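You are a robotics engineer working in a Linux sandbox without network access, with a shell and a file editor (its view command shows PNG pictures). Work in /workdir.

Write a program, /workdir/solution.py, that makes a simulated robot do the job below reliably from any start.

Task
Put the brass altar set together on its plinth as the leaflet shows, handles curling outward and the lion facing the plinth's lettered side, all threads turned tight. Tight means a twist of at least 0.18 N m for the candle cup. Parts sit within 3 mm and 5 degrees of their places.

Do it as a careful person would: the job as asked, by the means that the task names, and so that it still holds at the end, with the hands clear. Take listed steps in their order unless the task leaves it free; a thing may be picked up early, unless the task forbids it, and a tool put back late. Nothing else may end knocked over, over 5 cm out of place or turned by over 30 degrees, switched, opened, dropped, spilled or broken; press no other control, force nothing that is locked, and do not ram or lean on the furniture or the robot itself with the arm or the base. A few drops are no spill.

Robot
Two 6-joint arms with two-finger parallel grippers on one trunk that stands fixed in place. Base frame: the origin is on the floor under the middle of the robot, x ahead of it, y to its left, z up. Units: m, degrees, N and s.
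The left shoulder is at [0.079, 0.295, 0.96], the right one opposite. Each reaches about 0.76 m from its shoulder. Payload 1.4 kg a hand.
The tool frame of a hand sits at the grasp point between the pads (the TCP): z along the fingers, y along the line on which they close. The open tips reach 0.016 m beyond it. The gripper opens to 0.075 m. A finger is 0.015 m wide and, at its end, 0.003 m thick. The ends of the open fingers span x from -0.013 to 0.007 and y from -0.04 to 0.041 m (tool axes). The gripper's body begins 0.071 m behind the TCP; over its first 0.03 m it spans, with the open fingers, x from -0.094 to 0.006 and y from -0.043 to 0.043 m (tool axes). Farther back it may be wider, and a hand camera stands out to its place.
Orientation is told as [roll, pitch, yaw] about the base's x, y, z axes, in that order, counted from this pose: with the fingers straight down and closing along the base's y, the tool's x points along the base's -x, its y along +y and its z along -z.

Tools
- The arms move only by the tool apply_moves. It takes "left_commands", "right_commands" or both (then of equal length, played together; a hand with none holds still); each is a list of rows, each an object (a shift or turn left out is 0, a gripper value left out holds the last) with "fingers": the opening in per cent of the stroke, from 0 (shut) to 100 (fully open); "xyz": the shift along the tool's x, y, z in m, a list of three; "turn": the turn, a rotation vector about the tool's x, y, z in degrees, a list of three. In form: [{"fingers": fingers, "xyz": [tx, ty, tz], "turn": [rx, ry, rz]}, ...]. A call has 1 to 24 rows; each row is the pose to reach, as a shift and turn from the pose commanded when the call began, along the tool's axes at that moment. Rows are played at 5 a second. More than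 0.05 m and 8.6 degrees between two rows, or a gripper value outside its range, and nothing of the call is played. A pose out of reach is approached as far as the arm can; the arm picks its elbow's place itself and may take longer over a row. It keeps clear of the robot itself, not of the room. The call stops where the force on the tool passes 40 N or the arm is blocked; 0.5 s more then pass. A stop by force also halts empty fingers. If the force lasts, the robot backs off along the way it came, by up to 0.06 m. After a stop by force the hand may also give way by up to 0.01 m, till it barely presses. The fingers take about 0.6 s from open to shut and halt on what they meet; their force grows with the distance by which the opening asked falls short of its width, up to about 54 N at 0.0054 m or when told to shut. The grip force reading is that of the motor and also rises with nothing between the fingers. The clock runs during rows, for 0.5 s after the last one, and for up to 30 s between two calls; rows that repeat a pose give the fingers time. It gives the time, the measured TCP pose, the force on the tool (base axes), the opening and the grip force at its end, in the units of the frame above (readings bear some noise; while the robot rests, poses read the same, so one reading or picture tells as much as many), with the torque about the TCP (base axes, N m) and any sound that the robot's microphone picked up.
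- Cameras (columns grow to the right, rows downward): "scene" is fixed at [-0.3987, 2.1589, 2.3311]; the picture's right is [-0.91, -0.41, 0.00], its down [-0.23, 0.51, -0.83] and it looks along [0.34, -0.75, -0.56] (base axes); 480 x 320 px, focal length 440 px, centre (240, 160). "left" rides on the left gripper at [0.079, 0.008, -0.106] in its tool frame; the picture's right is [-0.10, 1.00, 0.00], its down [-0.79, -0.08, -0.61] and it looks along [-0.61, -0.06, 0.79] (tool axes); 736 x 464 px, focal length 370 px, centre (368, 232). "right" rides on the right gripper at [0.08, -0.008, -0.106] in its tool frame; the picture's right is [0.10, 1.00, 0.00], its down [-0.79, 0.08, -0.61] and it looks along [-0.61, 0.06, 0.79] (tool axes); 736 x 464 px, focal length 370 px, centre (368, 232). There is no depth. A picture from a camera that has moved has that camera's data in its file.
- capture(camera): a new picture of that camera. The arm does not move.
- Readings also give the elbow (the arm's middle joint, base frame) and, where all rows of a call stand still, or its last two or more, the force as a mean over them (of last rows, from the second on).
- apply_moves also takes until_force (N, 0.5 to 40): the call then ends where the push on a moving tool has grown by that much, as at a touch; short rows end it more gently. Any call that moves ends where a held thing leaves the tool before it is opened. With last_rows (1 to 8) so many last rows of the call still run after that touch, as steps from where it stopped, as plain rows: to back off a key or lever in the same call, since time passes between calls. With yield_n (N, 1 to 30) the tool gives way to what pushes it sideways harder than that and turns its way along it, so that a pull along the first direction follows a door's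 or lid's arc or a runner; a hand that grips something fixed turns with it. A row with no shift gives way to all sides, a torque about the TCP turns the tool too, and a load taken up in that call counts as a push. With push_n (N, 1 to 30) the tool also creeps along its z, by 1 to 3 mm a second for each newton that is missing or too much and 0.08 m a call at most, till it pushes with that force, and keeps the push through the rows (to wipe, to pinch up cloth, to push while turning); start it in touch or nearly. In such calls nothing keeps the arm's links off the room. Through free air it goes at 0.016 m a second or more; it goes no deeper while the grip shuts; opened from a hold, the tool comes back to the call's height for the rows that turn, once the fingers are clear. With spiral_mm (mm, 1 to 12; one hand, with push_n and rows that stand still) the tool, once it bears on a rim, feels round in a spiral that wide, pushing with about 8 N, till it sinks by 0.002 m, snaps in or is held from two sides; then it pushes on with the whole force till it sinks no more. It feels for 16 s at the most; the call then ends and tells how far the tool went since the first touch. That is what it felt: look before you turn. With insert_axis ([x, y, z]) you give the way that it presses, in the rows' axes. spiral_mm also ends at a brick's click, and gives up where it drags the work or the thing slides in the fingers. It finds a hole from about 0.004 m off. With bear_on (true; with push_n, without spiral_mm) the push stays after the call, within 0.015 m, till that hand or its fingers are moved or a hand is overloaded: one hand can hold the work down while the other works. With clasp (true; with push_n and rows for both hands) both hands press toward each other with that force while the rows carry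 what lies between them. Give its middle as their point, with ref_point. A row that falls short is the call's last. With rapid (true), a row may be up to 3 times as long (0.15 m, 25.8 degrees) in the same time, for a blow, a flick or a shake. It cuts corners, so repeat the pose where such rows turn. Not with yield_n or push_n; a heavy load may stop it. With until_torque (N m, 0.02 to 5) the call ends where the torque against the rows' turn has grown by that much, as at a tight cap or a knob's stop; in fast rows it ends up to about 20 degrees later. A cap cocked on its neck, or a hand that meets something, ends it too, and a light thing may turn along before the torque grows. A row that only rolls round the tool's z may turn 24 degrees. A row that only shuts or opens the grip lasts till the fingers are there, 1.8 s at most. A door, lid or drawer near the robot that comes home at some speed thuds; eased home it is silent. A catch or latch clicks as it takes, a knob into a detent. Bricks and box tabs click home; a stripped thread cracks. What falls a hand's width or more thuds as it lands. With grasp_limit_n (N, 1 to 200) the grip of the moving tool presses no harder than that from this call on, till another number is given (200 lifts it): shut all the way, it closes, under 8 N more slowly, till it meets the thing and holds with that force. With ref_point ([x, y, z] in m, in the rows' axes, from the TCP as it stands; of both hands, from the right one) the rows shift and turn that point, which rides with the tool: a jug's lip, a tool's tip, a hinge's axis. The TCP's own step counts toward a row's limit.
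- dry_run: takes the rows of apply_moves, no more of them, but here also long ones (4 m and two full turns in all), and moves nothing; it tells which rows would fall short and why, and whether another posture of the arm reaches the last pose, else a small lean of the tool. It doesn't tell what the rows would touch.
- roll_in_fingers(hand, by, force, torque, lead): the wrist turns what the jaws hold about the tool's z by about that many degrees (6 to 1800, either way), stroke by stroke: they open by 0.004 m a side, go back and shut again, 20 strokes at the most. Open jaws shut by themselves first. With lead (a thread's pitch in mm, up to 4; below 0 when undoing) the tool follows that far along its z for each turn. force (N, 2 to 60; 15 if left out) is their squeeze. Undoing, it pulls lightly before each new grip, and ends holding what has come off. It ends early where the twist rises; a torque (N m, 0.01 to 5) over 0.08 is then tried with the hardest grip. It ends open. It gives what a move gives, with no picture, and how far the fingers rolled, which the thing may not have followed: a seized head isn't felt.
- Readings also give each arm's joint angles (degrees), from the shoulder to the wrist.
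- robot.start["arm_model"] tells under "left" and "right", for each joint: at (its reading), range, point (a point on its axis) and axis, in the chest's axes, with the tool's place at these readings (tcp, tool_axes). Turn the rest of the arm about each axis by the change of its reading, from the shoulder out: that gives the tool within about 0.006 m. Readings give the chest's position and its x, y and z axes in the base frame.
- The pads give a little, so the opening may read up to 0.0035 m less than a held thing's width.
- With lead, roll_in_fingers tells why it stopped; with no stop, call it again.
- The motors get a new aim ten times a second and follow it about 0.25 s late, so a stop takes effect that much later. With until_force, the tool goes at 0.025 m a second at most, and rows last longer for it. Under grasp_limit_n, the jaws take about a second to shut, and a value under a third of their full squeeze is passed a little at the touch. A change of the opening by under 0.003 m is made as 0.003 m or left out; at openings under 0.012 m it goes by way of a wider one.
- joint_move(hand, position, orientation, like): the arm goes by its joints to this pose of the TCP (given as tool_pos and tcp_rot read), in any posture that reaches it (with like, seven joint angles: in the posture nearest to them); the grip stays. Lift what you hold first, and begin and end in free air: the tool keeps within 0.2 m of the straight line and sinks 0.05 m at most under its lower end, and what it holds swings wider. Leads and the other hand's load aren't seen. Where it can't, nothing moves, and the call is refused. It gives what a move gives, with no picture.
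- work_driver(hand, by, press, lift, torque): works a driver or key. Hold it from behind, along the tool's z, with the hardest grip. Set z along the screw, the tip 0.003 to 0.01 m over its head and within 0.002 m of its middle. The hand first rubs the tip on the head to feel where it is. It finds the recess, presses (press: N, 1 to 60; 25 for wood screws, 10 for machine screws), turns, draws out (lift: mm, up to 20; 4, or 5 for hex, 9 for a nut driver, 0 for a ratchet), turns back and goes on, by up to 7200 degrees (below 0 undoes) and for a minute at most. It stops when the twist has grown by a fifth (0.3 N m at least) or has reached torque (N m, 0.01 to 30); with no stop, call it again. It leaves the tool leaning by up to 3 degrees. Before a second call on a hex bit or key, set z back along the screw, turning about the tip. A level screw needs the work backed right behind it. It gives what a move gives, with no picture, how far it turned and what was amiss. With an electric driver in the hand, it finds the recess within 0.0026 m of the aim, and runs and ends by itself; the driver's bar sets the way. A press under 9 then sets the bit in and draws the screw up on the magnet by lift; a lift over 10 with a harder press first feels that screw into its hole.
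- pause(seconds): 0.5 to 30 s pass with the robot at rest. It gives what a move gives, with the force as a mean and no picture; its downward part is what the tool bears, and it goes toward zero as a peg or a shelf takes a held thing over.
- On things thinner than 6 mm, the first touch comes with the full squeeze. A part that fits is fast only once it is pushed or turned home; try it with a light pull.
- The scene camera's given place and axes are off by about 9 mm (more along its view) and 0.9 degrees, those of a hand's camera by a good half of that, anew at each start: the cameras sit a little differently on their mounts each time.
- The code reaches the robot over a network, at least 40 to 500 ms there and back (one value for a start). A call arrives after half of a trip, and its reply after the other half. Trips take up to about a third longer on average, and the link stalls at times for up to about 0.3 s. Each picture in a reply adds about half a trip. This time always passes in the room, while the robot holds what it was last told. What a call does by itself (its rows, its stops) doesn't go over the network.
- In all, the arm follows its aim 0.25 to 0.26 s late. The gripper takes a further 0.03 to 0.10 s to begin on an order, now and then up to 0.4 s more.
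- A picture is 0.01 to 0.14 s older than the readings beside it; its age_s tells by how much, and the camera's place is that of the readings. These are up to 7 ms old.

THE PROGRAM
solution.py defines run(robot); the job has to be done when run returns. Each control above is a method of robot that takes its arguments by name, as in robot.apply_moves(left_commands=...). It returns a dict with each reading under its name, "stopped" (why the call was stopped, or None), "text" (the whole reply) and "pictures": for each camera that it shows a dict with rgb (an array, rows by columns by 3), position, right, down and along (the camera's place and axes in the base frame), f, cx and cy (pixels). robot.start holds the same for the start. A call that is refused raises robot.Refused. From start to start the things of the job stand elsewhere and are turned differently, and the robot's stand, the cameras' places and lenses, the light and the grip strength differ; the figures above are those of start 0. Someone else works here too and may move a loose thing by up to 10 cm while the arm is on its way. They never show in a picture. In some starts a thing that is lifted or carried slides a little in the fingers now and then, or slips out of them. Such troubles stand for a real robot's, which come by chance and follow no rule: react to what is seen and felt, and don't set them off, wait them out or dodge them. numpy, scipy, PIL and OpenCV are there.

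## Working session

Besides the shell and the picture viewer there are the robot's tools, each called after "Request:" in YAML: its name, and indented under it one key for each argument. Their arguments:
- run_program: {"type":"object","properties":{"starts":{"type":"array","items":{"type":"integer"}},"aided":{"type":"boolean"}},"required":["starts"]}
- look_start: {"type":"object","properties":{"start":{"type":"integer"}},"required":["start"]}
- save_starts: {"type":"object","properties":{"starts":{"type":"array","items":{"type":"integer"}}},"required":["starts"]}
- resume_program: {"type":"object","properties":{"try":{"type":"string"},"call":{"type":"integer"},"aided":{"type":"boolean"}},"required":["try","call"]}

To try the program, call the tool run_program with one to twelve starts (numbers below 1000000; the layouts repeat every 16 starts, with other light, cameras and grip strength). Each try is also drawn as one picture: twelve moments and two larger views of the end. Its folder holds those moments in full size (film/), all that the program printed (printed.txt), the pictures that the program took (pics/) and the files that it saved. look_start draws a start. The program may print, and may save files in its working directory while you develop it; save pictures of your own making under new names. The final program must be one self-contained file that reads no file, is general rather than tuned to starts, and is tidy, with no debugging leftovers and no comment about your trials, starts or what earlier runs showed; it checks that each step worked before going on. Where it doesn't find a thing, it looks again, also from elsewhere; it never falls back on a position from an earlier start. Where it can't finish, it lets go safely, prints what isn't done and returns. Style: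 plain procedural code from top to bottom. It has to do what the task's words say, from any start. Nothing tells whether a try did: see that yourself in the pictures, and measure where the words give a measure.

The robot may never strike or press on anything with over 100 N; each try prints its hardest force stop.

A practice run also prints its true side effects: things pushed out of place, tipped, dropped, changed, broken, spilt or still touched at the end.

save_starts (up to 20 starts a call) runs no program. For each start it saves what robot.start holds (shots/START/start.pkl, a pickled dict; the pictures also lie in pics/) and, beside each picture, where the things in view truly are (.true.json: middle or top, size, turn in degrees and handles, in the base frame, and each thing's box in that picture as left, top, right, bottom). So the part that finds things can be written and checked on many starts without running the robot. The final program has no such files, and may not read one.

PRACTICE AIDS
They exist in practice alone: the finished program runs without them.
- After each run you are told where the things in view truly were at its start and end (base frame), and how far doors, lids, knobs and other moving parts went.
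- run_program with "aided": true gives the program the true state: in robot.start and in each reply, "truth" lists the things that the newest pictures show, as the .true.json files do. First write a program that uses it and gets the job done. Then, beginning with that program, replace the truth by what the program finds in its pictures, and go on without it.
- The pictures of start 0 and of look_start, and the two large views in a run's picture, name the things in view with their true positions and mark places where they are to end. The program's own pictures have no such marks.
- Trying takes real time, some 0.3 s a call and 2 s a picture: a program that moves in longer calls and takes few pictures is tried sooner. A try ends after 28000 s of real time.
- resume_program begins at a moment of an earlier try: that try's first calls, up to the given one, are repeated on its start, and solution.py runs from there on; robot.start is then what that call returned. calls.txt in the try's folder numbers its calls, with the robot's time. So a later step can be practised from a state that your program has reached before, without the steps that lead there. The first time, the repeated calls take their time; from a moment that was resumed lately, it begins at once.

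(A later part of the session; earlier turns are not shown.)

```bash
cd /workdir; cat dev/p6_scene.py
```

```text
# ---------------------------------------------------------------- finding the furniture

CELL = 0.004
CELLS = np.stack(np.meshgrid(np.arange(0.16, 0.96, CELL), np.arange(-0.8, 0.8, CELL), indexing="ij"), -1)
JOINT_SPREAD = np.eye(6) * np.radians(1.3) ** 2
ARM_SPREAD = np.diag(np.radians([0.7, 0.3, 0.3, 4, 3, 4]) ** 2)
MOUNT_SPREAD = spread(6, 4, 6, 0.5, 0.5, 0.5)
ON_TABLE = spread(15, 15, 0.02, 0.02, 0.02, 5)
PLINTH = ["plinth", "rings"]


def table_map(views, paint, height, bias=0.0):
    """How much each cell of a level plane over the table looks like a material, over all views that show it."""
    points, total, count = np.dstack([CELLS, np.full(CELLS.shape[:2], table_height() + height)]), 0.0, 0.3
    for view in each(views):
        u = pixels(view, points)
        seen = in_picture(u) * (1.0 - sample(cover(view, own_parts(view["hand"]), 4), u))
        total, count = total + seen * (sample(view["paints"][paint], u) / 255 - bias), count + seen
    return np.float32(total / count)


def match_boxes(chart, boxes, yaws, allowed=True):
    """The pose on the table where boxes (x0, x1, y0, y1, weight) gather the highest weighted mean from a map."""
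    span = np.arange(-0.24, 0.241, CELL)
    best = (-np.inf, None)
    for yaw in yaws:
        x, y, _ = apply(turn("z", -yaw), np.stack(np.meshgrid(span, span, [0], indexing="ij"), -1)[:, :, 0]).T / MM
        masks = [((x > x0) & (x < x1) & (y > y0) & (y < y1), weight) for x0, x1, y0, y1, weight in boxes]
        score = cv2.filter2D(chart, -1, sum(weight * mask.T / mask.sum() for mask, weight in masks),
                             borderType=cv2.BORDER_CONSTANT) - 1 + allowed
        at = CELLS.reshape(-1, 2)[score.argmax()]
        best = max(best, (score.max(), shift(*at) @ turn("z", yaw)), key=lambda match: match[0])
    return best


def sight_plinth(views):
    """Pairs of a view and the plinth's pose in it, without trusting the views to agree.

    The rings tell the lettered side from the back."""
    boxes = [(-175, 175, -55, 55, 1.3), (-195, 195, -75, 75, -0.6)]
    rough, sightings = match_boxes(table_map(views, "wood", PLINTH_TOP * MM), boxes, range(-180, 0, 4))[1], ([], [])
    priors, near = {"plinth": spread(8, 8, 14, 2, 2, 2)}, np.linalg.norm(CELLS - rough[:2, 3], axis=2) < 0.07
    for view in views:
        chart = table_map([view], "wood", PLINTH_TOP * MM, 0.35)
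        T = match_boxes(chart, boxes[:1], heading(rough[:, 0]) + np.arange(-10, 11, 2), near)[1]
        for k in (0, 1):
            put("plinth", world("table") @ T @ turn("z", 180 * k), "table")
            for scale in (1, 0.3):
                seek([view], PLINTH, priors, scale)
            found = fit([view], PLINTH, priors)
            trace("  sight", view["hand"], k, np.array(list(found.values())).ravel())  # DEV
            if found["plinth"][0] > 0.75 and found["rings"][0] > 0.45 and min(f[1] for f in found.values()) > 28:
                sightings[k].append((view, world("plinth")))
    return max(sightings, key=len)


def find_plinth(views, priors):
    """Find the plinth; the frames in priors are corrected along. Returns the views that show it well."""
    sightings = [pair for hand in SIDES for pair in sight_plinth([view for view in views if view["hand"] == hand])]
    good, priors = [view for view, _ in sightings], {**priors, "plinth": ON_TABLE * 4}
    if len({view["hand"] for view in good}) < 2:
        raise Setback("the plinth is not seen by both hands")
    seen = np.mean([T for _, T in sightings], 0)
    put("plinth", shift(*seen[:2, 3], table_height()) @ turn("z", heading(seen[:, 0])), "table")
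    for view, (_, seen) in zip(each(good), sightings):
        hand = view["hand"]
        view["slack"] = np.radians(solve_joints(hand, world("plinth") @ inverse(seen) @ world(hand))[0] - joints(hand))
    stage(STATE["readings"])
    for slack in (2.0, 1.0, 0.5, 0.3):
        found = fit(good, PLINTH, priors, (2.5, 1.6), slack)
    trace("plinth", len(good), np.array(list(found.values())).ravel())  # DEV
    if agreement(found) < 0.5:
        raise Setback("the views of the plinth do not agree")
    return good


def find_furniture(views):
    """The table's top, the leaflet and the block that is screwed to the table."""
    green = cv2.morphologyEx(np.uint8(table_map(views, "green", 0) > 0.6), cv2.MORPH_OPEN, np.ones((7, 7), np.uint8))
    patches = cv2.findContours(green, cv2.RETR_EXTERNAL, cv2.CHAIN_APPROX_SIMPLE)[0]
    rim = np.vstack([patch for patch in patches if cv2.contourArea(patch) * CELL ** 2 > 0.02])
    STATE["top"] = CELLS[tuple(cv2.convexHull(rim)[:, 0, ::-1].T)]
    card = [(-97, -60, -210, 210, 1.5), (-130, -101, -210, 210, -1), (-97, -70, -250, 250, -0.5)]
    bar = [(-45, 45, -15, 15, 1.6), (-55, 55, -32, 32, -1.4)]
    free = (np.abs((CELLS - world("plinth")[:2, 3]) @ world("plinth")[:2, :2]) > [0.19, 0.075]).any(-1)
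    for kind, height, boxes in (("leaflet", 0, card), ("block", 0.018, bar)):
        chart = table_map(views, MODELS[kind]["paint"], height) * free
        score, T = match_boxes(chart, boxes, range(-176, 181, 4))
        trace(kind, score, T[:2, 3], heading(T[:, 0]))  # DEV
        if score > 0.25:
            add_frame(kind, "table", T, kind)


def inside_table(points):
    """How far points lie within the table's edge."""
    return -polygon_distance(STATE["top"], points[..., 0], points[..., 1])


# ---------------------------------------------------------------- finding the parts


def missing():
    return [name for name in PARTS if name not in FRAMES]


def support_along(origin, ray, height):
    """Where a ray comes to a height over what lies under it: the plinth or the table."""
    for level in (PLINTH_TOP * MM, 0):
        point = origin + ray * (table_height() + level + height - origin[2]) / min(ray[2], -0.05)
        if level == 0 or (np.abs(apply(inverse(world("plinth")), point)[:2]) < [0.175, 0.055]).all():
            return point - height * UP


def hidden_in(view):
    return cover(view, [name for name in bodies() if name not in ("plinth", "leaflet")], 2)


def blobs(view, paint, hidden):
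    """The pixels of each patch of a material that no known thing accounts for."""
    mask = cv2.morphologyEx(np.uint8(view["paints"][paint] > 128), cv2.MORPH_CLOSE, np.ones((3, 3), np.uint8))
    mask = cv2.morphologyEx(mask & (1 - hidden), cv2.MORPH_OPEN, np.ones((3, 3), np.uint8))
    count, labels, stats, _ = cv2.connectedComponentsWithStats(mask)
    return [np.argwhere(labels == k)[:, ::-1] for k in range(1, count) if stats[k, 4] > 150]


def hull_area(u):
    return cv2.contourArea(cv2.convexHull(np.float32(u)))


def likenesses(view, blob, hidden, kind):
    """For each way that a kind of part can lie: how well its silhouette can match a blob, and its pose then."""
    model, C, middle, found = MODELS[kind], eye(view), blob.mean(0), []
    ray = C[:3, :3] @ pixel_ray(view["lens"], middle)
    for rest in model["rests"]:
        height = apply(rest, model["centre"])[2]
        foot = support_along(C[:3, 3], ray, height)
        cell = 0.004 * view["lens"][0] / apply(inverse(C), foot + height * UP)[2]
        if cell < 1.5 or inside_table(foot[None])[0] < -0.015:
            continue
        if not 0.45 < hull_area(blob) / hull_area(pixels(view, apply(shift(*foot) @ rest, model["hull"]))) < 1.7:
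            continue
        size, grid = 48, middle + cell * (np.stack(np.mgrid[:48, :48], -1) - 23.5)
        shown = (sample(hidden, grid) == 0) & in_picture(grid)
        poses = shift(*foot) @ headings(kind, rest)
        u = project(view["lens"], apply(inverse(C) @ poses, model["skin"][::1 + len(model["skin"]) // 1500]))

        def raster(points):
            k = np.clip((points - middle) / cell + size / 2, 0, size - 1).astype(int)
            filled = np.zeros((len(points), size, size), bool)
            filled[np.arange(len(points))[:, None], k[..., 0], k[..., 1]] = True
            return filled & shown
        wanted = raster(blob[None])
        filled = raster(u).reshape(len(u), -1)
        offset = middle - filled @ grid.reshape(-1, 2) / (filled.sum(1)[:, None] + 1e-6)
        filled = raster(u + offset[:, None])
        overlap = (filled & wanted).sum((1, 2)) / ((filled | wanted).sum((1, 2)) + 10)
        k = overlap.argmax()
        ray_to_centre = C[:3, :3] @ pixel_ray(view["lens"], middle + offset[k])
        unusual = lean(rest) > 1 and height > min(apply(R, model["centre"])[2] for R in model["rests"]) + 0.5 * MM
        T = shift(*support_along(C[:3, 3], ray_to_centre, height) - foot) @ poses[k]
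        found.append((overlap[k] - 0.08 * unusual, kind, T))
    return found


def overlap_depth(kind, T, names):
    """How deep a part at a pose would stick in the named things."""
    return -room_from_things(apply(T, MODELS[kind]["skin"][::3]), 0.0, names, furniture=False).min()


def best_fit(views, name, poses, cov, slack=0.3):
    """Fit a part from each of several poses and leave it at the best. Returns what fit does for it."""
    results, parent = [], FRAMES[name]["parent"]
    for T in poses:
        put(name, T, parent)
        seek(views, [name], {name: cov}, tries=300, rounds=5)
        found = fit([dict(view) for view in views], [name], {name: cov}, slack=slack)[name]
        results.append((found[0] + found[2], found, world(name)))
    _, found, T = max(results, key=lambda result: result[0])
    put(name, T, parent)
    return found


def settle_heading(views, name):
    """Tell the front of the lid and of the censer from their other sides."""
    turns = {"lid": np.arange(0, 360, 30), "censer": np.array([0, 180])}.get(name)
    if turns is not None:
        best_fit(views, name, world(name) @ turn("z", turns), spread(1.5, 1.5, 1.5, 0.5, 0.5, 8))


def guesses_from(views):
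    """Kinds and poses of missing parts that would account for patches in the views, the likeliest first."""
    guesses, wanted = [], {PARTS[name] for name in missing()}
    for view in each(views):
        hidden = hidden_in(view)
        for paint in ("brass", "copper"):
            kinds = [kind for kind in FOLDS if MODELS[kind]["paint"] == paint and kind in wanted]
            for blob in blobs(view, paint, hidden) if kinds else []:
                found = [like for kind in kinds for like in likenesses(view, blob, hidden, kind)]
                guesses += [like for like in found if like[0] > max(0.45, max(like[0] for like in found) - 0.12)]
    return sorted(guesses, key=lambda guess: -guess[0])


def alike(kind, A, B):
    centre = MODELS[kind]["centre"]
    turns = np.sum((A @ symmetries(kind))[:, :3, :3] * B[:3, :3], (1, 2))
    return np.linalg.norm(apply(A, centre) - apply(B, centre)) < 0.025 and turns.max() > 1 + 2 * np.cos(np.radians(25))


def vacant(kind, T):
    """Whether a part could lie there, for all that is known."""
    centre = apply(T, MODELS[kind]["centre"])
    others = [apply(world(name), FRAMES[name]["model"]["centre"]) for name in PARTS if name in FRAMES]
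    return overlap_depth(kind, T, obstacles()) < 0.005 and all(np.linalg.norm(c - centre) > 0.02 for c in others)


def identify(views):
    """Look in the views for the parts whose place is not known, and add those that are found."""
    before = None
    while missing() and missing() != before:
        before, tried, results = missing(), [], []
        for overlap, kind, T in guesses_from(views):
            rivals = [score for score, _, P in results if np.linalg.norm((P - T)[:3, 3]) < 0.03]
            if any(k == kind and alike(kind, T, P) for k, P in tried) or not vacant(kind, T) \
                    or max(rivals, default=0) > overlap + 1.75:
                continue
            tried.append((kind, T))
            add_frame("guess", "table", np.eye(4), kind)
            share, count, inner = best_fit(views, "guess", [T], spread(6, 6, 2, 2, 2, 8))
            trace("  try", kind, overlap, lean(T), T[:2, 3], share, count, inner)  # DEV
            if share > 0.5 and count > 25:
                results.append((share + inner + overlap, kind, world("guess")))
            del FRAMES["guess"]
        for score, kind, T in sorted(results, key=lambda result: -result[0]):
            name = next((name for name in missing() if PARTS[name] == kind), None)
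            if name and vacant(kind, T) and score > max(result[0] for result in results) - 0.6:
                add_frame(name, "table", inverse(world("table")) @ T, kind)
                settle_heading(views, name)


def lay_down(name):
    """Take a part to lie exactly in its nearest rest pose on the table, if it is close to that."""
    T, model = world(name), FRAMES[name]["model"]
    rest = max(model["rests"], key=lambda rest: (symmetries(PARTS[name])[:, :3, :3] @ rest[2, :3] @ T[2, :3]).max())
    down = max(symmetries(PARTS[name])[:, :3, :3] @ rest[2, :3], key=lambda down: down @ T[2, :3])
    centre, height = apply(T, model["centre"]), table_height() + apply(rest, model["centre"])[2]
    if down @ T[2, :3] > np.cos(np.radians(12)) and abs(centre[2] - height) < 0.008:
        R = Rotation.align_vectors([UP], [T[:3, :3] @ down])[0].as_matrix() @ T[:3, :3]
        put(name, pose(R, np.r_[centre[:2], height] - R @ model["centre"]), "table")


def known():
    return [name for name in PARTS if name in FRAMES]


def agreement(found):
    """The share of all outer edge points that a fit found."""
    return sum(f[0] * f[1] for f in found.values()) / (sum(f[1] for f in found.values()) + 20)


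def lock_on(view, names):
    """Correct one view's joint angles until the named things lie where it shows them; tells whether they do."""
    hand, results = view["hand"], []
    errors = FRAMES[hand]["drift"]
    for scale in (0.05, 0.5, 1.0):
        trial = dict(view, slack=view["slack"] * (scale < 0.1))
        seek([trial], names, {hand: JOINT_SPREAD}, scale)
        trial["slack"], FRAMES[hand]["drift"] = trial["slack"] + FRAMES[hand]["drift"] - errors, errors
        results.append((agreement(fit([trial], names, {}, slack=1.0)), trial["slack"]))
        if results[-1][0] > 0.75:
            break
    share, view["slack"] = max(results, key=lambda result: result[0])
    trace("  lock", hand, share, np.degrees(view["slack"]))  # DEV
    view["slack"] = view["slack"] * (share > 0.5)
    return share > 0.5


def calibrate(views):
    """Find the cameras' mounts, the joints' errors, the furniture and the parts from a round of views."""
    for hand in SIDES:
        own, mount = [view for view in views if view["hand"] == hand], {hand + " camera": MOUNT_SPREAD}
        seek(own[:3], own_parts(hand)[:2], mount)
        fit(own, own_parts(hand)[:2], mount)
    add_frame("plinth", "table", np.eye(4), "plinth")
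    add_frame("rings", "plinth", np.eye(4), "rings")
    priors = {"left arm": ARM_SPREAD, "right arm": ARM_SPREAD, "table": spread(0.01, 0.01, 15, 0.01, 0.01, 0.01)}
    good = find_plinth(views, priors)
    find_furniture(views)
    for last in (False, False, True):
        identify(views if last else good)
        for name in known():
            lay_down(name)
        free = {**priors, "plinth": ON_TABLE, **{name: spread(15, 15, 0.4, 0.7, 0.7, 5) for name in known()}}
        fit(good, known() + PLINTH, free, (4.0, 2.5, 1.6), 0.3)
        good = good if last else [view for view in views if lock_on(view, known() + PLINTH)]
        found = fit(good, known() + PLINTH, free, (1.6, 0.9), 0.3)
        trace("calibrated", len(good), joint_errors("left"), joint_errors("right"), np.array([f[0] for f in found.values()]))  # DEV
        for name in known():
            if not last and (found[name][0] < 0.85 or found[name][1] < 60):
                del FRAMES[name]
    find_furniture(views)
    for name in obstacles():
        put(name, world(name), FRAMES[name]["parent"])


# ---------------------------------------------------------------- looking round

# Where a hand looks from: ahead of and outward from its shoulder, and the azimuth and tilt of its fingers.
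LOOKOUTS = [(0.17, 0.17, 10, 0), (0.33, 0.17, 10, 22), (0.34, -0.05, 0, 22),
            (0.18, -0.05, 0, 0), (0.18, -0.24, -10, 2), (0.33, -0.25, -10, 22)]


def look_round(hand, attempt=0):
    """Views of the table from one hand; each attempt takes them from somewhat different places."""
    side, random, views = SIDES[hand], np.random.default_rng(attempt), []
    park(other(hand))
    for x, y, azimuth, tilt in LOOKOUTS + min(attempt, 2) * random.uniform(-1, 1, (6, 4)) * [0.025, 0.05, 12, 5]:
        goals = shoulder(hand) @ shift(x, side * y, 0.04) @ leaning(side * azimuth, tilt + np.arange(0, 21, 4))
        q, margin = solve_joints(hand, goals)
        fine = (margin > 3) & (clearance(hand, q, ARMS[hand]["opening"], carried(hand)) > 0.015)
        if fine.any():
            travel(hand, goals[fine.argmax()])
            views.append(look(hand))
    return views
```

```bash
cd /workdir; cat dev/p7_plan.py
```

```text
# ---------------------------------------------------------------- grasps and plans

BACK_OFF = 0.055
REGRASP_COST, HANDOVER_COST = 1.0, 1.6
CUP_WIDTH = 0.0295
DRAW = 0.036


def about_axis(step=15, span=360):
    return turn("z", np.arange(0, span, step))


# For each kind of part, in mm: the point between the pads, frames whose y the fingers may close along, the width there
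# (None for a bent stem), the places (x, z) on the pads that may take it, and a cost for grips that hold less well.
SIDEWAYS = turn("z", np.array([90, 270]))
GRIPS = {
    "censer": [((0, 0, 88), about_axis(), 57, [(0, 7)], 0)],
    "ash cup": [((0, 0, 40), np.eye(4), 58, [(0, 12), (3.5, 14)], 0),
                ((0, 0, 18), np.eye(4), 45, [(0, 7)], 0.1)],
    "handle": [((0.1, 0, 23), SIDEWAYS, None, [(0, 12), (4, 14)], 0.05),
               ((-2, 0, 36), SIDEWAYS, None, [(0, 12)], 0.1),
               ((-5, 0, 44), SIDEWAYS, None, [(0, 12)], 0.1),
               ((-6.3, 0, 52), SIDEWAYS, None, [(0, 12), (4, 14)], 0.05),
               ((-6, 0, 56), about_axis(180), 14, [(0, 8)], 0),
               ((-1, 0, 32), about_axis(180), 14, [(0, 8)], 0.05),
               ((8, 0, 78), about_axis(180), 15, [(0, 9)], 0.2)],
    "lid": [((0, -2, 53), SIDEWAYS, 20, [(0, 5)], 0),
            ((0, 0, 9.5), about_axis(), 58, [(2.5, 11.5)], 0.1)],
    "candlestick": [((0, 0, 83), about_axis(span=90), 15.6, [(0, 7)], 0),
                    ((0, 0, 102), about_axis(span=90), 24, [(0, 7)], 0.45),
                    ((0, 0, 57), about_axis(span=90), 25, [(0, 7)], 0.25)],
    "drip pan": [((0, 0, 10), np.eye(4), 23.8, [(0, 11), (3, 13)], 0),
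                 ((0, 0, 6.5), np.eye(4), 72, [(0, 9)], 1.0)],
    "candle cup": [((0, 0, 25), np.eye(4), 29.5, [(0, 7), (2, 11)], 0),
                   ((0, 0, 18.5), turn("x", 90), 37, [(0, 8), (0, 18)], 0.6)],
}


def opening_for(width):
    return min(STROKE, width + (0.016 if width > 0.012 else 0.008))


def snug(kind, centre, tools):
    """Tool poses on a bent stem, turned and shifted as the closing fingers align it, and their widths in mm."""
    T = centre @ turn("y", np.arange(-22, 23, 2))[:, None] @ tools
    x, y, z = np.moveaxis(apply(inverse(T), MODELS[kind]["p"]) / MM, -1, 0)
    back, front, inner = (np.interp(z, *np.array(FINGER)[:, [0, k]].T) for k in (1, 2, 3))
    plus, minus = (np.where((x > back) & (x < front) & (z < 16), k * y - inner, 0).max(-1) for k in (1, -1))
    best = (plus + minus).argmin(0), np.arange(len(tools))
    T, widths = T[best] @ shift(y=(plus - minus)[best] / 2 * MM), np.round((plus + minus)[best])
    return T[widths < 10.5], widths[widths < 10.5]


def grasps_of(kind):
    """Tool poses in a part's frame at which the hand clears it, with their widths and costs."""
    model, grasps = MODELS[kind], []
    if "grasps" in model:
        return model["grasps"]
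    pitches = turn("y", np.arange(0, 181, 5 if kind in ("ash cup", "drip pan", "candle cup") else 10))
    for point, frames, nominal, spots, cost in GRIPS[kind]:
        for x, z in spots:
            centre = shift(*np.array(point) * MM)
            T = combine(frames, pitches, about_axis(180), shift(-x * MM, 0, -z * MM))
            T, widths = (centre @ T, np.full(len(T), nominal)) if nominal else snug(kind, centre, T)
            for width in np.unique(widths):
                some, wide = T[widths == width], opening_for(width * MM)
                for opening, back, least in [(width * MM, 0, -1.6)] + [(wide, back, 0.8) for back in (0, 0.012, 0.03)]:
                    points, radii, extra = hand_spheres(opening)
                    room = model_distance(model, apply(some @ shift(z=-back), points).reshape(-1, 3))
                    some = some[(room.reshape(-1, len(radii)) - radii - 0.5 * extra * (least > 0)).min(1) > least * MM]
                extra = 0.04 * max(0, z - 10) + (0 if nominal else 0.08 * max(0, width - 7))
                grasps += [(grasp, width * MM, cost + extra) for grasp in some]
    model["grasps"] = [np.array(column) for column in zip(*grasps)]
    return model["grasps"]


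def stance_costs(hand, tools, widths, name, lift):
    """What it costs a hand to come to each of the tool poses from behind, and to leave it upward."""
    costs = np.full(len(tools), np.inf)
    index = np.nonzero(solve_joints(hand, tools)[1] > 3)[0]
    T = tools[index]
    q, margin = solve_joints(hand, np.stack([T, T @ shift(z=-0.02), T @ shift(z=-BACK_OFF), shift(z=lift) @ T], 1))
    for width in np.unique(widths[index]):
        chosen = np.nonzero((widths[index] == width) & (margin.min(1) > 3))[0]
        for k in np.array_split(chosen, len(chosen) // 300 + 1) if len(chosen) else []:
            room = clearance(hand, q[k].reshape(-1, 6), opening_for(width), None, [name], False).reshape(-1, 4).min(1)
            cost = 1.5 * np.exp((3 - margin[k].min(1)) / 5) + 1.5 * np.exp(-np.maximum(room, -0.002) / 0.0015)
            costs[index[k]] = np.where(room > -0.0005, cost, np.inf)
    return costs


def station_costs(name, poses, grasps, lift):
    """The cost of holding a part at each pose, for each of its like turns, each hand and each grasp."""
    tools, widths, costs = grasps
    like = symmetries(PARTS[name])
    result = np.full((len(poses), len(like), 2, len(tools)), np.inf)
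    T = like[:, None] @ tools
    lowest = apply(poses[0] @ T, [(0.085, 0, -0.118), (-0.044, 0, -0.15)])[..., 2].min(-1)
    usable = np.nonzero(lowest > table_height() + 0.018)
    T = (poses[:, None] @ T[usable]).reshape(-1, 4, 4)
    for side, hand in enumerate(SIDES):
        cost = stance_costs(hand, T, np.tile(widths[usable[1]], len(poses)), name, lift)
        result[:, usable[0], side, usable[1]] = cost.reshape(len(poses), -1) + costs[usable[1]]
    return result.reshape(len(poses), len(like), -1)


def free_spots(name, count=9):
    """Roomy places on the table, within easy reach, to put a part down on."""
    model = MODELS[PARTS[name]]
    radius = np.linalg.norm((model["hull"] - model["centre"])[:, :None if lean(world(name)) > 30 else 2], axis=1).max()
    spots = np.c_[CELLS[::4, ::4].reshape(-1, 2), np.full(CELLS[::4, ::4, 0].size, table_height())]
    spots = spots[(inside_table(spots) > radius + 0.025) & (np.abs(spots[:, 1]) < 0.52)]
    skins = np.vstack([apply(world(body), FRAMES[body]["model"]["skin"][::2]) for body in obstacles(name)])
    room = cKDTree(skins[:, :2]).query(spots[:, :2])[0] - radius
    reach = np.array([np.linalg.norm(spots[:, :2] - shoulder(hand)[:2, 3], axis=1) for hand in SIDES])
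    worth = np.minimum(room, 0.05) - 0.35 * np.abs(reach.min(0) - 0.4) - 0.08 * reach.max(0)
    chosen = []
    for k in np.argsort(-worth):
        if len(chosen) < count and room[k] > 0.012 and all(np.linalg.norm(spots[k] - spot) > 0.08 for spot in chosen):
            chosen.append(spots[k])
    return chosen


def nearest_rest(name):
    like, up = symmetries(PARTS[name])[:, :3, :3], world(name)[2, :3]
    return max(MODELS[PARTS[name]]["rests"], key=lambda rest: (like @ rest[2, :3] @ up).max())


def with_regrasps(ends, table):
    """Least costs between each grip and the ends by way of putting the part down and taking it anew, and where."""
    costs = ends
    for _ in range(3):
        through = table + REGRASP_COST + (table + costs).min(1, keepdims=True)
        costs = np.minimum(ends, through.min(0))
    return through.min(0), through.argmin(0)


def meeting(name, grips):
    """A pose in the air at which the left and the right hand can both hold a part by these (grasp, width)."""
    a, b = grips[0][0][:3, 2], grips[1][0][:3, 2]
    y = unit(b - a)
    x = unit(np.cross(y, grips[0][0][:3, :2] @ [1, 0.37]))
    middle = pose(np.array([x, y, np.cross(x, y)]).T, (grips[0][0] + grips[1][0])[:3, 3] / 2)
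    places = shift(*np.meshgrid([0.34, 0.42, 0.5], [-0.15, 0, 0.12], table_height() + np.array([0.14, 0.21, 0.28])))
    places, slants = places.reshape(-1, 4, 4), np.arange(-50, 51, 25)
    poses = combine(places[inside_table(places[:, :3, 3]) > 0.03], turn("z", slants), turn("x", slants),
                    turn("y", np.arange(0, 360, 20)), inverse(middle))
    costs = 2 * (apply(poses, middle[None, :3, 3])[:, 0, 2] - table_height())
    for hand, (grasp, _) in zip(SIDES, grips):
        margin = solve_joints(hand, poses @ grasp)[1]
        poses, costs = poses[margin > 6], (costs + 0.3 * ramp(margin, 30, 6))[margin > 6]
    poses, costs = poses[np.argsort(costs)[:150]], np.sort(costs)[:150]
    for hand, (grasp, width) in zip(SIDES, grips):
        k = np.isfinite(costs)
        costs[k] += stance_costs(hand, poses[k] @ grasp, np.full(k.sum(), width), name, 0.01)
    for k in np.argsort(costs)[:6]:
        arms = [arm_spheres(hand, solve_joints(hand, poses[k] @ grasp)[0][None], opening_for(width))
                for hand, (grasp, width) in zip(SIDES, grips)]
        room = room_from_things(apply(poses[k], coarse_skin(PARTS[name])), 0.0, obstacles(name)).min()
        if costs[k] < 2 and room > 0.025 and room_between_arms(*arms[0], *arms[1]).min() > 0:
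            return poses[k]
    return None


def best_handover(name, grasps, before, after, bound):
    """The cheapest way to pass a part between the hands: giver's grip, taker's grip and grasp, and the part's pose."""
    tools, widths, _ = grasps
    count, like = len(tools), symmetries(PARTS[name])[::1 + FOLDS[PARTS[name]] // 12]
    total = before[:, None] + after + HANDOVER_COST
    total[:count, :count] = total[count:, count:] = np.inf
    givers, takers = np.nonzero(total < bound)
    tried = 0
    for k in np.argsort(total[givers, takers])[:6000]:
        giver, taker = givers[k] % count, takers[k] % count
        turned = like @ tools[taker]
        turned = turned[turned[:, :3, 2] @ tools[giver][:3, 2] < 0.3]
        if not len(turned):
            continue
        (mine, r, e), (theirs, s, f) = (hand_spheres(opening_for(widths[n])) for n in (giver, taker))
        apart = np.linalg.norm(apply(turned, theirs)[:, :, None] - apply(tools[giver], mine), axis=3)
        room = (apart - (r + e) - (s + f)[:, None]).min((1, 2))
        if room.max() > 0.004:
            grips = [(tools[giver], widths[giver]), (turned[room.argmax()], widths[taker])]
            T, tried = meeting(name, grips if givers[k] < count else grips[::-1]), tried + 1
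            if T is not None:
                return givers[k], takers[k], grips[1][0], T
            if tried > 60:
                break
    return None


def goal_of(name):
    return world(PLACES[name][0]) @ PLACES[name][1]


def taking_costs(name):
    """The cost of each grip on a part as it lies; grips that have failed cost more."""
    costs = station_costs(name, world(name)[None], grasps_of(PARTS[name]), 0.025)[0]
    tools = grasps_of(PARTS[name])[0]
    for failed, hand, grasp in STATE["failures"]:
        near = (np.abs(tools - grasp)[:, :3, 3].max(1) < 0.012) & (np.abs(tools - grasp)[:, :3, :3].max((1, 2)) < 0.4)
        costs = costs + 0.6 * (failed == name) * np.concatenate([near & (side == hand) for side in SIDES])
    return costs


def plan(name, start=None):
    """The first move of the cheapest way to bring a part to its place: who takes it how, and where to.

    With start, the costs of taking it, the first move only sets it down at a better spot."""
    kind, holder, like, aside = PARTS[name], FRAMES[name]["parent"], symmetries(PARTS[name]), start is not None
    grasps = grasps_of(kind)
    if holder in SIDES:
        extra = (inverse(FRAMES[name]["rel"]), ARMS[holder]["width"], 0.0)
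        grasps = [np.concatenate([column, [value]]) for column, value in zip(grasps, extra)]
        start = np.full((1, 2 * len(grasps[0])), np.inf)
        start[0, len(grasps[0]) * (1 + (holder == "right")) - 1] = 0
    elif not aside:
        start = taking_costs(name)
    count = len(grasps[0])
    narrow = (grasps[0], grasps[1] - 0.003 * (grasps[1] < 0.012), grasps[2])
    goal = station_costs(name, goal_of(name)[None], narrow, PLACES[name][2] + 0.015)[0]
    goal = goal + np.tile(0.3 * np.abs(lean(grasps[0]) - 145) / 45, 2)
    ends, handover, through = goal.min(0), None, np.full(2 * count, np.inf)
    if aside or (start.min(0) + ends).min() > REGRASP_COST + 0.4:
        rests = [rest for rest in MODELS[kind]["rests"]
                 if lean(rest) < 1 and kind != "handle" or rest is nearest_rest(name)]
        poses = [combine(shift(*np.transpose(free_spots(name))), headings(kind, rest, 20)) for rest in rests]
        stations = np.concatenate([station_costs(name, some, grasps, 0.025) for some in poses])
        poses, table = np.concatenate(poses), stations.min(1)
        through, spot = with_regrasps(ends, table)
        before, after = np.minimum(start.min(0), with_regrasps(start.min(0), table)[0]), np.minimum(ends, through)
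        handover = best_handover(name, grasps, before, after, (start.min(0) + (through if aside else after)).min())
        if handover:
            ends = np.where(np.arange(2 * count) == handover[0], HANDOVER_COST + after[handover[1]], np.inf)
            through, spot = with_regrasps(ends, table)
    ends = ends + (np.inf if aside else 0)
    total = start.min(0) + np.minimum(ends, through)
    n = total.argmin()
    turned = like[start[:, n].argmin()]
    move = dict(cost=total[n], grip=grip_of(grasps, n, turned))
    if through[n] < ends[n]:
        return dict(move, to="table", pose=poses[spot[n]] @ like[stations[spot[n], :, n].argmin()] @ inverse(turned))
    if handover:
        taker = dict(grip_of(grasps, handover[1], turned), grasp=turned @ handover[2])
        return dict(move, to="other hand", pose=handover[3] @ inverse(turned), taker=taker)
    return dict(move, to="place", pose=goal_of(name) @ like[goal[:, n].argmin()] @ inverse(turned))


def grip_of(grasps, n, turned):
    side, k = divmod(n, len(grasps[0]))
    return dict(hand=list(SIDES)[side], grasp=turned @ grasps[0][k], width=grasps[1][k], listed=grasps[0][k])


def plan_ahead(name, earlier):
    """A move that fetches a part which the earlier parts, once in place, would put out of reach; or None.

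    Its cost is infinite where the part can be taken neither now nor then."""
    now, frames = taking_costs(name), snapshot()
    for part in earlier:
        put(part, goal_of(part), PLACES[part][0])
    later = taking_costs(name).min()
    FRAMES.update({"former " + part: frames[part] for part in earlier})
    move = plan(name, now) if later > now.min() + 0.7 else None
    for part in earlier:
        del FRAMES["former " + part]
    roll_back(frames)
    if not np.isfinite(min(now.min(), later)):
        return dict(cost=np.inf)
    return move if move and np.isfinite(move["cost"]) else None


def pressing_poses(hand, name, azimuth):
    """Poses at which shut fingers, pointing toward an azimuth, rest on the far side of a part; and their costs."""
    model, W, (points, radii, _) = MODELS[PARTS[name]], world(name), hand_spheres(0)
    tilt, roll, past = (x.ravel() for x in np.meshgrid(np.arange(25, 76, 5), np.arange(-105, 106, 15), [12, 18, 24]))
    tools = shift(*apply(W, model["centre"])) @ turn("z", azimuth) @ shift(x=past * MM) @ leaning(0, tilt, roll)
    tools = tools @ shift(z=-0.016)
    near = solve_joints(hand, shift(z=0.02) @ tools)[1] > 3
    tools, costs = tools[near], (0.02 * tilt - 0.04 * past)[near]
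    for _ in range(45):
        gaps = model_distance(model, apply(inverse(W) @ tools, points).reshape(-1, 3)).reshape(-1, len(radii)) - radii
        tools[gaps.min(1) < 0, 2, 3] += MM
    touching = (gaps.min(1) < 1.5 * MM) & (points[gaps.argmin(1), 2] > -0.02)
    return tools[touching], costs[touching]


def drawing_stroke(name):
    """A hand, its pose with shut fingers on top of a low part, and the shift that draws it to a handier place."""
    model, W, best = MODELS[PARTS[name]], world(name), (np.inf, None, None, None)
    centre, rolls = apply(W, model["centre"]), FOLDS[PARTS[name]] > 4 and abs(W[2, 2]) < 0.5
    for hand in SIDES if centre[2] < table_height() + 0.022 else ():
        for azimuth in heading(centre - shoulder(hand)[:3, 3]) + np.arange(-90, 91, 15):
            tools, costs = pressing_poses(hand, name, azimuth)
            pull = apply(turn("z", azimuth), [-DRAW, 0, 0])
            stations = np.array([shift(z=0.02), shift(z=-0.005), shift(*pull - 0.005 * UP)])
            q, margin = solve_joints(hand, stations @ tools[:, None])
            good = margin.min(1) > 2
            good[good] = clearance(hand, q[good].reshape(-1, 6), 0, None, [name], False).reshape(-1, 3).min(1) > 0
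            there = shift(*pull) @ W
            skin = apply(there, model["skin"])
            free = room_from_things(skin, 0.0, obstacles(name), False).min() > 0.003 and inside_table(skin).min() > 0.02
            if free and good.any():
                k = np.nonzero(good)[0][costs[good].argmin()]
                cost = costs[k] + min(station_costs(name, there[None], grasps_of(PARTS[name]), 0.025).min(), 2) \
                    + 30 * min(np.linalg.norm((there - shoulder(side))[:2, 3]) for side in SIDES) \
                    + 2 * rolls * abs(np.sin(2 * np.radians(azimuth - heading(W[:, 2]))))
                best = min(best, (cost, hand, tools[k], pull), key=lambda stroke: stroke[0])
    return best[1:]


def seated(name):
    return name in FRAMES and FRAMES[name]["parent"] == PLACES[name][0]


def pair_off():
    """Of two like loose parts, the one farther along the plinth's x goes to the place on that side."""
    for first in [name for name in PARTS if name.endswith("1")]:
        second = first[:-1] + "2"
        if all(name in FRAMES and FRAMES[name]["parent"] == "table" for name in (first, second)):
            if (inverse(world("plinth")) @ (world(first) - world(second)))[0, 3] < 0:
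                FRAMES[first], FRAMES[second] = FRAMES[second], FRAMES[first]


def best_stroke(name):
    """A hand, its poses from a cup's foot along its longest clockwise stroke, and at which one it comes and goes."""
    best, foot = (-np.inf, None, None, None), shift(*goal_of(name)[:3, 3])
    for hand in SIDES:
        azimuths = heading((foot - shoulder(hand))[:3, 3]) + np.arange(128, -129, -4)
        for tilt in range(0, 81, 10):
            tools = shift(z=0.0275) @ leaning(azimuths, tilt) @ shift(z=-0.007)
            q, margin = solve_joints(hand, foot @ tools)
            free = (margin > 7) & (clearance(hand, q, opening_for(CUP_WIDTH), None, [name], False) > 0.002)
            costs = stance_costs(hand, foot @ tools, np.full(len(tools), CUP_WIDTH), name, 0.0)
            failed = sum((part, side) == (name, hand) and abs(lean(grasp) - lean(tools[0])) < 1
                         for part, side, grasp in STATE["failures"])
            for first, last in np.nonzero(np.diff(np.r_[0, free, 0]))[0].reshape(-1, 2):
                entry = np.argmin(costs[first:last] + 0.001 * np.arange(last - first))
                worth = min(4 * (last - first), 190) - 0.5 * tilt - 30 * costs[first + entry] - 25 * failed
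                best = max(best, (worth, hand, tools[first:last], entry), key=lambda stroke: stroke[0])
    return best[1:]


def watching_pose(hand, target, tools):
    """Where a hand's camera sees a target point well, across the other hand's view and clear of its tool poses."""
    worker, lens = other(hand), FRAMES[hand + " camera"]["rel"][:3, 3]
    there, sizes = arm_spheres(worker, solve_joints(worker, tools)[0], STROKE, carried(worker))
    turns = leaning(*np.meshgrid(np.arange(0, 360, 15), np.arange(0, 91, 15), np.arange(-90, 91, 30)))
    poses = combine(shift(*target), turns, pose(p=-lens - np.outer([0.21, 0.25, 0.3, 0.36], [-0.36, 0, 0.93])))
    q, margin = solve_joints(hand, poses)
    poses, q = poses[margin > 10], q[margin > 10]
    rays = apply(poses, lens[None])[:, 0] - target
    costs = 1.2 * (unit(rays) @ unit(apply(tools[0], FRAMES[worker + " camera"]["rel"][:3, 3]) - target)) ** 2
    costs += 4 * np.linalg.norm(rays, axis=1) + 1.5 * np.maximum(0.45 - unit(rays)[:, 2], 0)
    sight = target + unit(rays)[:, None] * np.arange(0.04, 0.2, 0.01)[:, None]
    room = np.minimum(room_from_things(sight, 0.0, obstacles(*PLINTH), False),
                      room_between(sight, 0.0, there[0], sizes))
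    costs, tried = costs + 1.2 * ramp(room.min(1), 0.02, -0.005), 0
    for k in np.argsort(costs)[:400]:
        points, radii = arm_spheres(hand, q[k][None], ARMS[hand]["opening"])
        if room_between_arms(points, radii, there, sizes).min() > 0.02 \
                and clearance(hand, q[k][None], ARMS[hand]["opening"], mind_other=False)[0] > 0.02:
            trace("  watch", costs[k], np.linalg.norm(rays[k]), unit(rays[k]), room[k].min())  # DEV
            tried += 1
            if find_path(hand, poses[k]) is not None:
                return poses[k]
            if tried > 5:
                break
    return None
```

```bash
cd /workdir; cat dev/p8_skills.py
```

```text
# ---------------------------------------------------------------- watching the work

NEARBY = np.eye(6) * np.radians(0.45) ** 2
IN_HAND = spread(2.5, 1.5, 2.5, 2.5, 4, 2.5)
LYING = spread(3, 3, 0.5, 0.6, 0.6, 2.5)
SEATED = spread(0.7, 0.7, 0.5, 0.5, 0.5, 1.5)
ANYHOW = spread(2.5, 2.5, 2.5, 2.5, 2.5, 4)


def looseness(name):
    """How far a thing may be from where it is thought to be."""
    parent = FRAMES[name]["parent"]
    return IN_HAND if parent in SIDES else LYING if parent == "table" else SEATED


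def search(views, ground, focus, cov, scale):
    """Bring the looking arms, then the part in focus, then the arm that holds it near to what the views show."""
    holder = FRAMES[focus]["parent"]
    for view in views:
        seek([view], ground, {view["hand"]: NEARBY}, scale, 300, 5)
    seek([view for view in views if view["hand"] == holder] or views, [focus], {focus: cov}, 2 * scale, 400, 6)
    if holder in SIDES and len(views) > 1:
        seek(views, ground + [focus], {holder: NEARBY}, scale, 300, 5)


def observe(hands, focus, wide=False, cov=None):
    """Correct the looking arms and the things in sight by fresh pictures. Returns what fit does.

    A wide look starts from several guesses and keeps the one that agrees best."""
    views, cov = [look(hand) for hand in hands], looseness(focus) if cov is None else cov
    dump(views, focus, (wide, cov), globals())  # DEV
    near = [name for name in known() if np.linalg.norm((world(name) - world(focus))[:3, 3]) < 0.22]
    ground = [name for name in near if lineage(name)[-1] == "table" and name != focus]
    free = {**{hand: NEARBY for hand in hands}, **{name: looseness(name) for name in ground}, focus: cov}
    before, results = snapshot(), []
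    for scale in (0, 0.6, 1.0, 2.0) if wide else (0,):
        roll_back(before)
        if scale >= 1:
            nudge_all(hands, -np.array([FRAMES[hand]["drift"] for hand in hands]))
        if scale:
            search(views, ground + PLINTH, focus, cov, scale)
        found = fit(views, ground + [focus] + PLINTH, free, (4.0, 2.5, 1.6, 1.0))
        strain = sum(FRAMES[name]["drift"] @ np.linalg.solve(free[name], FRAMES[name]["drift"]) for name in free)
        score = agreement(found) + 0.5 * found[focus][0] + 0.3 * found[focus][2] - 0.001 * strain
        results.append((score, found, snapshot()))
        if len(results) > 1 and not any(share < 0.65 and count > 30 for share, count, _ in found.values()):
            break
    _, found, frames = max(results, key=lambda result: result[0])
    roll_back(frames)
    trace("  see", np.array([r[0] for r in results]), " ".join("%s %.2f/%d" % (n, f[0], f[1]) for n, f in found.items() if f[1]), *[np.degrees(FRAMES[h]["drift"]) for h in hands], FRAMES[focus]["drift"] * [1e3, 1e3, 1e3, 57, 57, 57])  # DEV
    snap(views, focus, globals())  # DEV
    return found


def amiss(found, name, least=40):
    """Whether a fit had enough of a thing in view to tell that it is not there, nor what sits on it."""
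    riders = [share for part, (share, count, _) in found.items() if name in lineage(part)[1:] and count > 25]
    return name in found and found[name][1] > least and max(riders + [found[name][0]]) < 0.45


def make_sure(hands, name, base=None, wide=False, cov=None):
    """Observe a part. It is lost, or what it is to sit on, if a second and wider look misses it too."""
    before = snapshot()
    for wider in (wide, True):
        found = observe(hands, name, wider, cov)
        if not amiss(found, name, 10) and not amiss(found, base):
            return
        roll_back(before)
    raise Lost(name if amiss(found, name, 10) else base, "is not where it should be")


def watch(hand, target, tools):
    """Bring the other hand's camera to see where a hand works. Returns the hands that can look."""
    T = watching_pose(other(hand), target, np.array(tools))
    if T is None:
        return [hand]
    travel(other(hand), T)
    return [hand, other(hand)]


# ---------------------------------------------------------------- taking and releasing


def holds(hand):
    return abs(ARMS[hand]["opening"] - ARMS[hand]["width"]) < 0.0055 and ARMS[hand]["opening"] > 0.002


def approach(hand, name, aim, width):
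    """Bring open fingers round a part; aim gives the tool's pose for the part as it is seen."""
    move_fingers(hand, opening_for(width))
    travel(hand, aim() @ shift(z=-BACK_OFF))
    for back in (BACK_OFF, 0.024):
        settle(hand, aim() @ shift(z=-back), 0.004)
        before = aim()
        make_sure([hand], name, wide=back == BACK_OFF)
        if gap(before, aim())[0] > 0.008:
            raise Setback("the %s is not quite where it was" % name)
    for back in (0.018, 0.006):
        settle(hand, aim() @ shift(z=-back), 0.0015, 2)
    settle(hand, aim(), 0.0012, 3)
    trace("grasp error", to_twist(inverse(aim()) @ world(hand)) * [1e3, 1e3, 1e3, 57, 57, 57])  # DEV


def grip_on(hand, name, width):
    ARMS[hand]["width"] = width
    move_fingers(hand, 0)
    trace("closed", 1e3 * ARMS[hand]["opening"], 1e3 * width, STATE["reply"][hand + "_grasp_force"])  # DEV
    if not holds(hand):
        let_go(hand)
        raise Setback("the fingers did not close on the %s" % name)
    ARMS[hand]["width"] = max(width, ARMS[hand]["opening"])


def take(name, grip):
    """Grip a part, from where it lies or from the other hand."""
    hand, grasp, giver = grip["hand"], grip["grasp"], FRAMES[name]["parent"]
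    if giver not in SIDES:
        park(other(hand))
    STATE["failures"].append((name, hand, grip["listed"]))
    approach(hand, name, lambda: world(name) @ grasp, grip["width"])
    grip_on(hand, name, grip["width"])
    STATE["failures"].pop()
    T = world(name)
    put(name, shift(*(inverse(world(hand)) @ T @ grasp)[1, 3] * -world(hand)[:3, 1]) @ T, hand)
    if giver in SIDES:
        let_go(giver)
    else:
        glide(hand, shift(z=0.025) @ world(hand), 0.008)
    check_held([hand], name)


def check_held(hands, name):
    """See how a part sits in the fingers of the first hand; a heavy one may have swung round between them."""
    hand, before = hands[0], FRAMES[name]["rel"]
    if not holds(hand):
        raise Lost(name, "has left the fingers")
    try:
        make_sure(hands, name, wide=True)
    except Lost:
        swung = shift(z=0.007) @ turn("y", np.array([-50, -35, -22, -10, 10, 22, 35, 50])) @ shift(z=-0.007)
        if best_fit([look(hand)], name, world(hand) @ swung @ before, 4 * IN_HAND)[0] < 0.6:
            put(name, world(hand) @ before, hand)
            raise
    put(name, world(name), hand)
    distance, degrees = gap(before, FRAMES[name]["rel"])
    if distance > 0.012 or degrees > 9:
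        raise Setback("the %s has slid in the fingers" % name)


def let_go(hand):
    """Open the fingers and draw them back."""
    move_fingers(hand, opening_for(ARMS[hand]["width"]))
    start = world(hand)
    glide(hand, start @ shift(z=-0.016), 0.006)
    glide(hand, start @ shift(z=-BACK_OFF))


def release(hands, name):
    """Let a part go and see where it has come to rest."""
    put(name, world(name), "table")
    let_go(hands[0])
    make_sure(hands, name, wide=True, cov=ANYHOW)
    put(name, world(name), "table")


# ---------------------------------------------------------------- setting down and seating


def tool_for(name, T):
    return T @ inverse(FRAMES[name]["rel"])


def lower(hand, name, T, clear, beyond=0.006, circles=()):
    """Lower a held part in small steps that keep it over a pose, till the soft arm's lag tells that it bears.

    Down to the height clear it is in free air. Where it bears too high, it is led round in circles of these radii."""
    aim, bias, bearing, circles = world(name), 0.0, 0, list(circles)
    ARMS[hand].pop("aimed", None)
    for _ in range(70):
        now, ring = world(name), []
        off, lag = (now - T)[:3, 3], (now - aim)[2, 3] - bias
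        free = off[2] > clear and lag < 0.006
        bias, bearing = np.clip(bias + 0.5 * lag * free, -0.003, 0.003), (bearing + 1) * (lag > 0.0028 and not free)
        trace("  lower", off * 1e3, lag * 1e3, gap(now, T)[1], STATE["reply"][hand + "_ft_force"])  # DEV
        if off[2] < -beyond or bearing > 1 and (off[2] < 0.0015 or not circles):
            break
        step = 0.0035 if off[2] > clear + 0.01 or 0.006 < off[2] < clear - 0.01 else 0.002
        if free and off[2] < clear + 0.002 and np.hypot(*off[:2]) > 0.0008:
            step = 0.0004
        gain = 0.45 if free else 0.3 if bearing else 0.15
        R = Rotation.from_rotvec(gain * to_twist(T @ inverse(now))[3:]).as_matrix()
        aim = pose(R @ aim[:3, :3], aim[:3, 3] - np.r_[gain * off[:2], step if free else min(step, 0.0045 - lag)])
        if bearing > 1:
            ring = [shift(*apply(turn("z", a), [circles[0], 0, 0])) @ aim for a in range(0, 361, 40)]
            circles.pop(0)
        if play(hand, tool_for(name, np.array(ring + [aim])), heed=0):
            raise Setback("the %s met something on its way down" % name)
    play(hand, [tool_for(name, shift(z=max(lag - 0.001, 0)) @ aim)], heed=0)


def set_down(hand, name, T):
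    """Put a held part on the table."""
    travel(hand, tool_for(name, shift(z=0.02) @ T))
    check_held([hand], name)
    lower(hand, name, T, 0.005)
    release([hand], name)
    lay_down(name)


def draw_nearer(name, hand, T, pull):
    """Press shut fingers on a low part and draw it over the table."""
    centre = MODELS[PARTS[name]]["centre"]
    before = apply(world(name), centre)
    park(other(hand))
    move_fingers(hand, 0)
    travel(hand, shift(z=0.02) @ T)
    settle(hand, shift(z=0.02) @ T, 0.003)
    make_sure([hand], name, wide=True)
    if np.linalg.norm(apply(world(name), centre) - before) > 0.008:
        raise Setback("the %s is not quite where it was" % name)
    STATE["doubted"].add(name)
    lower(hand, hand + " palm", shift(*apply(world(name), centre) - before) @ T, 0.004, 0.005)
    pressed = shift(z=-0.006) @ world(hand)
    play(hand, between(pressed, shift(*pull) @ pressed, 0.003), heed=0)
    glide(hand, shift(z=0.025) @ world(hand), 0.008)
    put(name, shift(*0.75 * pull) @ world(name), "table")


def height_at_rest(name):
    """A candle cup stays on top of its thread until it is screwed down."""
    return 0.005 * (PARTS[name] == "candle cup")


def height_over_place(name):
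    return (world(name) - goal_of(name))[2, 3]


def proper_pose(name):
    """A part's place; for a candle cup, at the height that it has reached on its thread."""
    return shift(z=np.clip(height_over_place(name), 0, height_at_rest(name))) @ goal_of(name)


def sits_well(name):
    kind, T = PARTS[name], proper_pose(name)
    centre, like = MODELS[kind]["centre"], T @ symmetries(kind)
    degrees = lean(inverse(T) @ world(name)) if FOLDS[kind] > 4 else min(gap(world(name), P)[1] for P in like)
    trace("  misfit", name, 1e3 * (apply(world(name), centre) - apply(T, centre)), degrees)  # DEV
    return np.linalg.norm(apply(world(name), centre) - apply(T, centre)) < 0.003 and degrees < 3.5


def count_as_seated(name):
    put(name, proper_pose(name), PLACES[name][0])
    STATE["tight"].discard(name)


def seat(hand, name, T):
    """Lower a held part into its place, feeling for it anew if it stays on the rim, and let it go there."""
    parent, _, depth = PLACES[name]
    rel, random = inverse(world(parent)) @ T, STATE["random"]
    rest, miss = height_at_rest(name), np.zeros(2)

    def aim(height):
        return shift(z=height) @ world(parent) @ rel
    above = tool_for(name, aim(depth + 0.016))
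    park(other(hand))
    travel(hand, above)
    hands = watch(hand, aim(depth)[:3, 3], [tool_for(name, aim(depth)), above, tool_for(name, T) @ shift(z=-BACK_OFF)])
    check_held(hands, name)
    for attempt in range(5):
        settle(hand, tool_for(name, aim(depth + 0.01)), 0.003, 2)
        if not holds(hand):
            raise Lost(name, "has left the fingers")
        make_sure(hands, name, parent)
        lower(hand, name, shift(*random.normal(-miss, 0.0002 * attempt)) @ aim(rest), depth - rest + 0.0012,
              circles=(0.0015, 0.002, 0.0027))
        observe(hands, name)
        trace("seated?", (world(name) - aim(rest))[:3, 3] * 1e3, gap(world(name), aim(0))[1])  # DEV
        off = (world(name) - aim(rest))[:3, 3]
        if off[2] < 0.0025:
            break
        miss = np.clip(0.7 * miss + 0.6 * off[:2], -0.0015, 0.0015)
        glide(hand, shift(z=(aim(depth + 0.016) - world(name))[2, 3]) @ world(hand), 0.005)
        check_held(hands, name)
    else:
        raise Setback("the %s does not go into its place" % name)
    release(hands, name)
    trace("PLACED", name)  # DEV
    if not sits_well(name):
        raise Setback("the %s does not sit well" % name)
    count_as_seated(name)


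# ---------------------------------------------------------------- screwing

# The twist that counts as tight, in N m: read twice in a row, or once.
TIGHT, SURELY_TIGHT = 0.26, 0.38


def twist(hand):
    return STATE["reply"][hand + "_ft_torque"][2]


def tighten(hand, name, idle):
    """Turn a gripped cup on in small steps; tells whether the twist has grown enough over its idle reading."""
    start, axis, twists = world(hand), shift(*goal_of(name)[:3, 3]), [0.0]
    for degrees in range(2, 21, 2):
        T = axis @ turn("z", -degrees) @ inverse(axis) @ start
        if solve_joints(hand, T)[1] < 1:
            break
        glide(hand, T)
        trace("  twist", degrees, twist(hand), idle)  # DEV
        twists.append(twist(hand) - idle)
        if twists[-1] > SURELY_TIGHT or min(twists[-2:]) > TIGHT:
            return True
    return False


def swing(hand, arc, end):
    """Lead open fingers round a cup, along the poses of an arc, to the one with the index end."""
    now = np.argmax(np.sum(arc[:, :3, :3] * world(hand)[:3, :3], (1, 2)))
    if play(hand, arc[np.arange(end, now, 2 if now > end else -2)[::-1] if now != end else [end]]):
        raise Setback("the %s hand was stopped on its way round a candle cup" % hand)


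def screw_tight(name):
    """Turn a cup that rests on its stud down, stroke by stroke, till it is tight."""
    hand, stroke, entry = best_stroke(name)
    if hand is None:
        raise Setback("no hand can turn the %s" % name)

    def arc(height=0.0):
        return shift(*goal_of(name)[:3, 3]) @ shift(z=height) @ stroke
    trace("SCREW", hand, 4 * len(stroke), 180 - lean(stroke[0]), entry)  # DEV
    park(other(hand))
    STATE["failures"].append((name, hand, stroke[entry]))
    approach(hand, name, lambda: arc()[entry], CUP_WIDTH)
    idle, tight = [0.04], False
    for count in range(2400 // (4 * len(stroke)) + 3):
        swing(hand, arc(), 0)
        if count < 2:
            observe([hand], name)
        settle(hand, arc()[0], 0.0015, 3)
        grip_on(hand, name, CUP_WIDTH)
        if play(hand, arc(-0.001)[2::2], until_torque=0.12):
            tight = tighten(hand, name, np.median(idle))
        else:
            idle.append(twist(hand))
        trace("  stroke", count, idle[-1], STATE["reply"][hand + "_ft_force"])  # DEV
        move_fingers(hand, opening_for(CUP_WIDTH))
        if tight:
            break
    swing(hand, arc(), entry)
    let_go(hand)
    put(name, goal_of(name), PLACES[name][0])
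    observe([hand], name, cov=spread(0.5, 0.5, 3, 0.5, 0.5, 1))
    trace("SCREWED", name, tight, height_over_place(name) * 1e3)  # DEV
    if not tight or height_over_place(name) > 0.0025:
        raise Setback("the %s is not yet down and tight" % name)
    STATE["failures"].pop()
    STATE["tight"].add(name)
```

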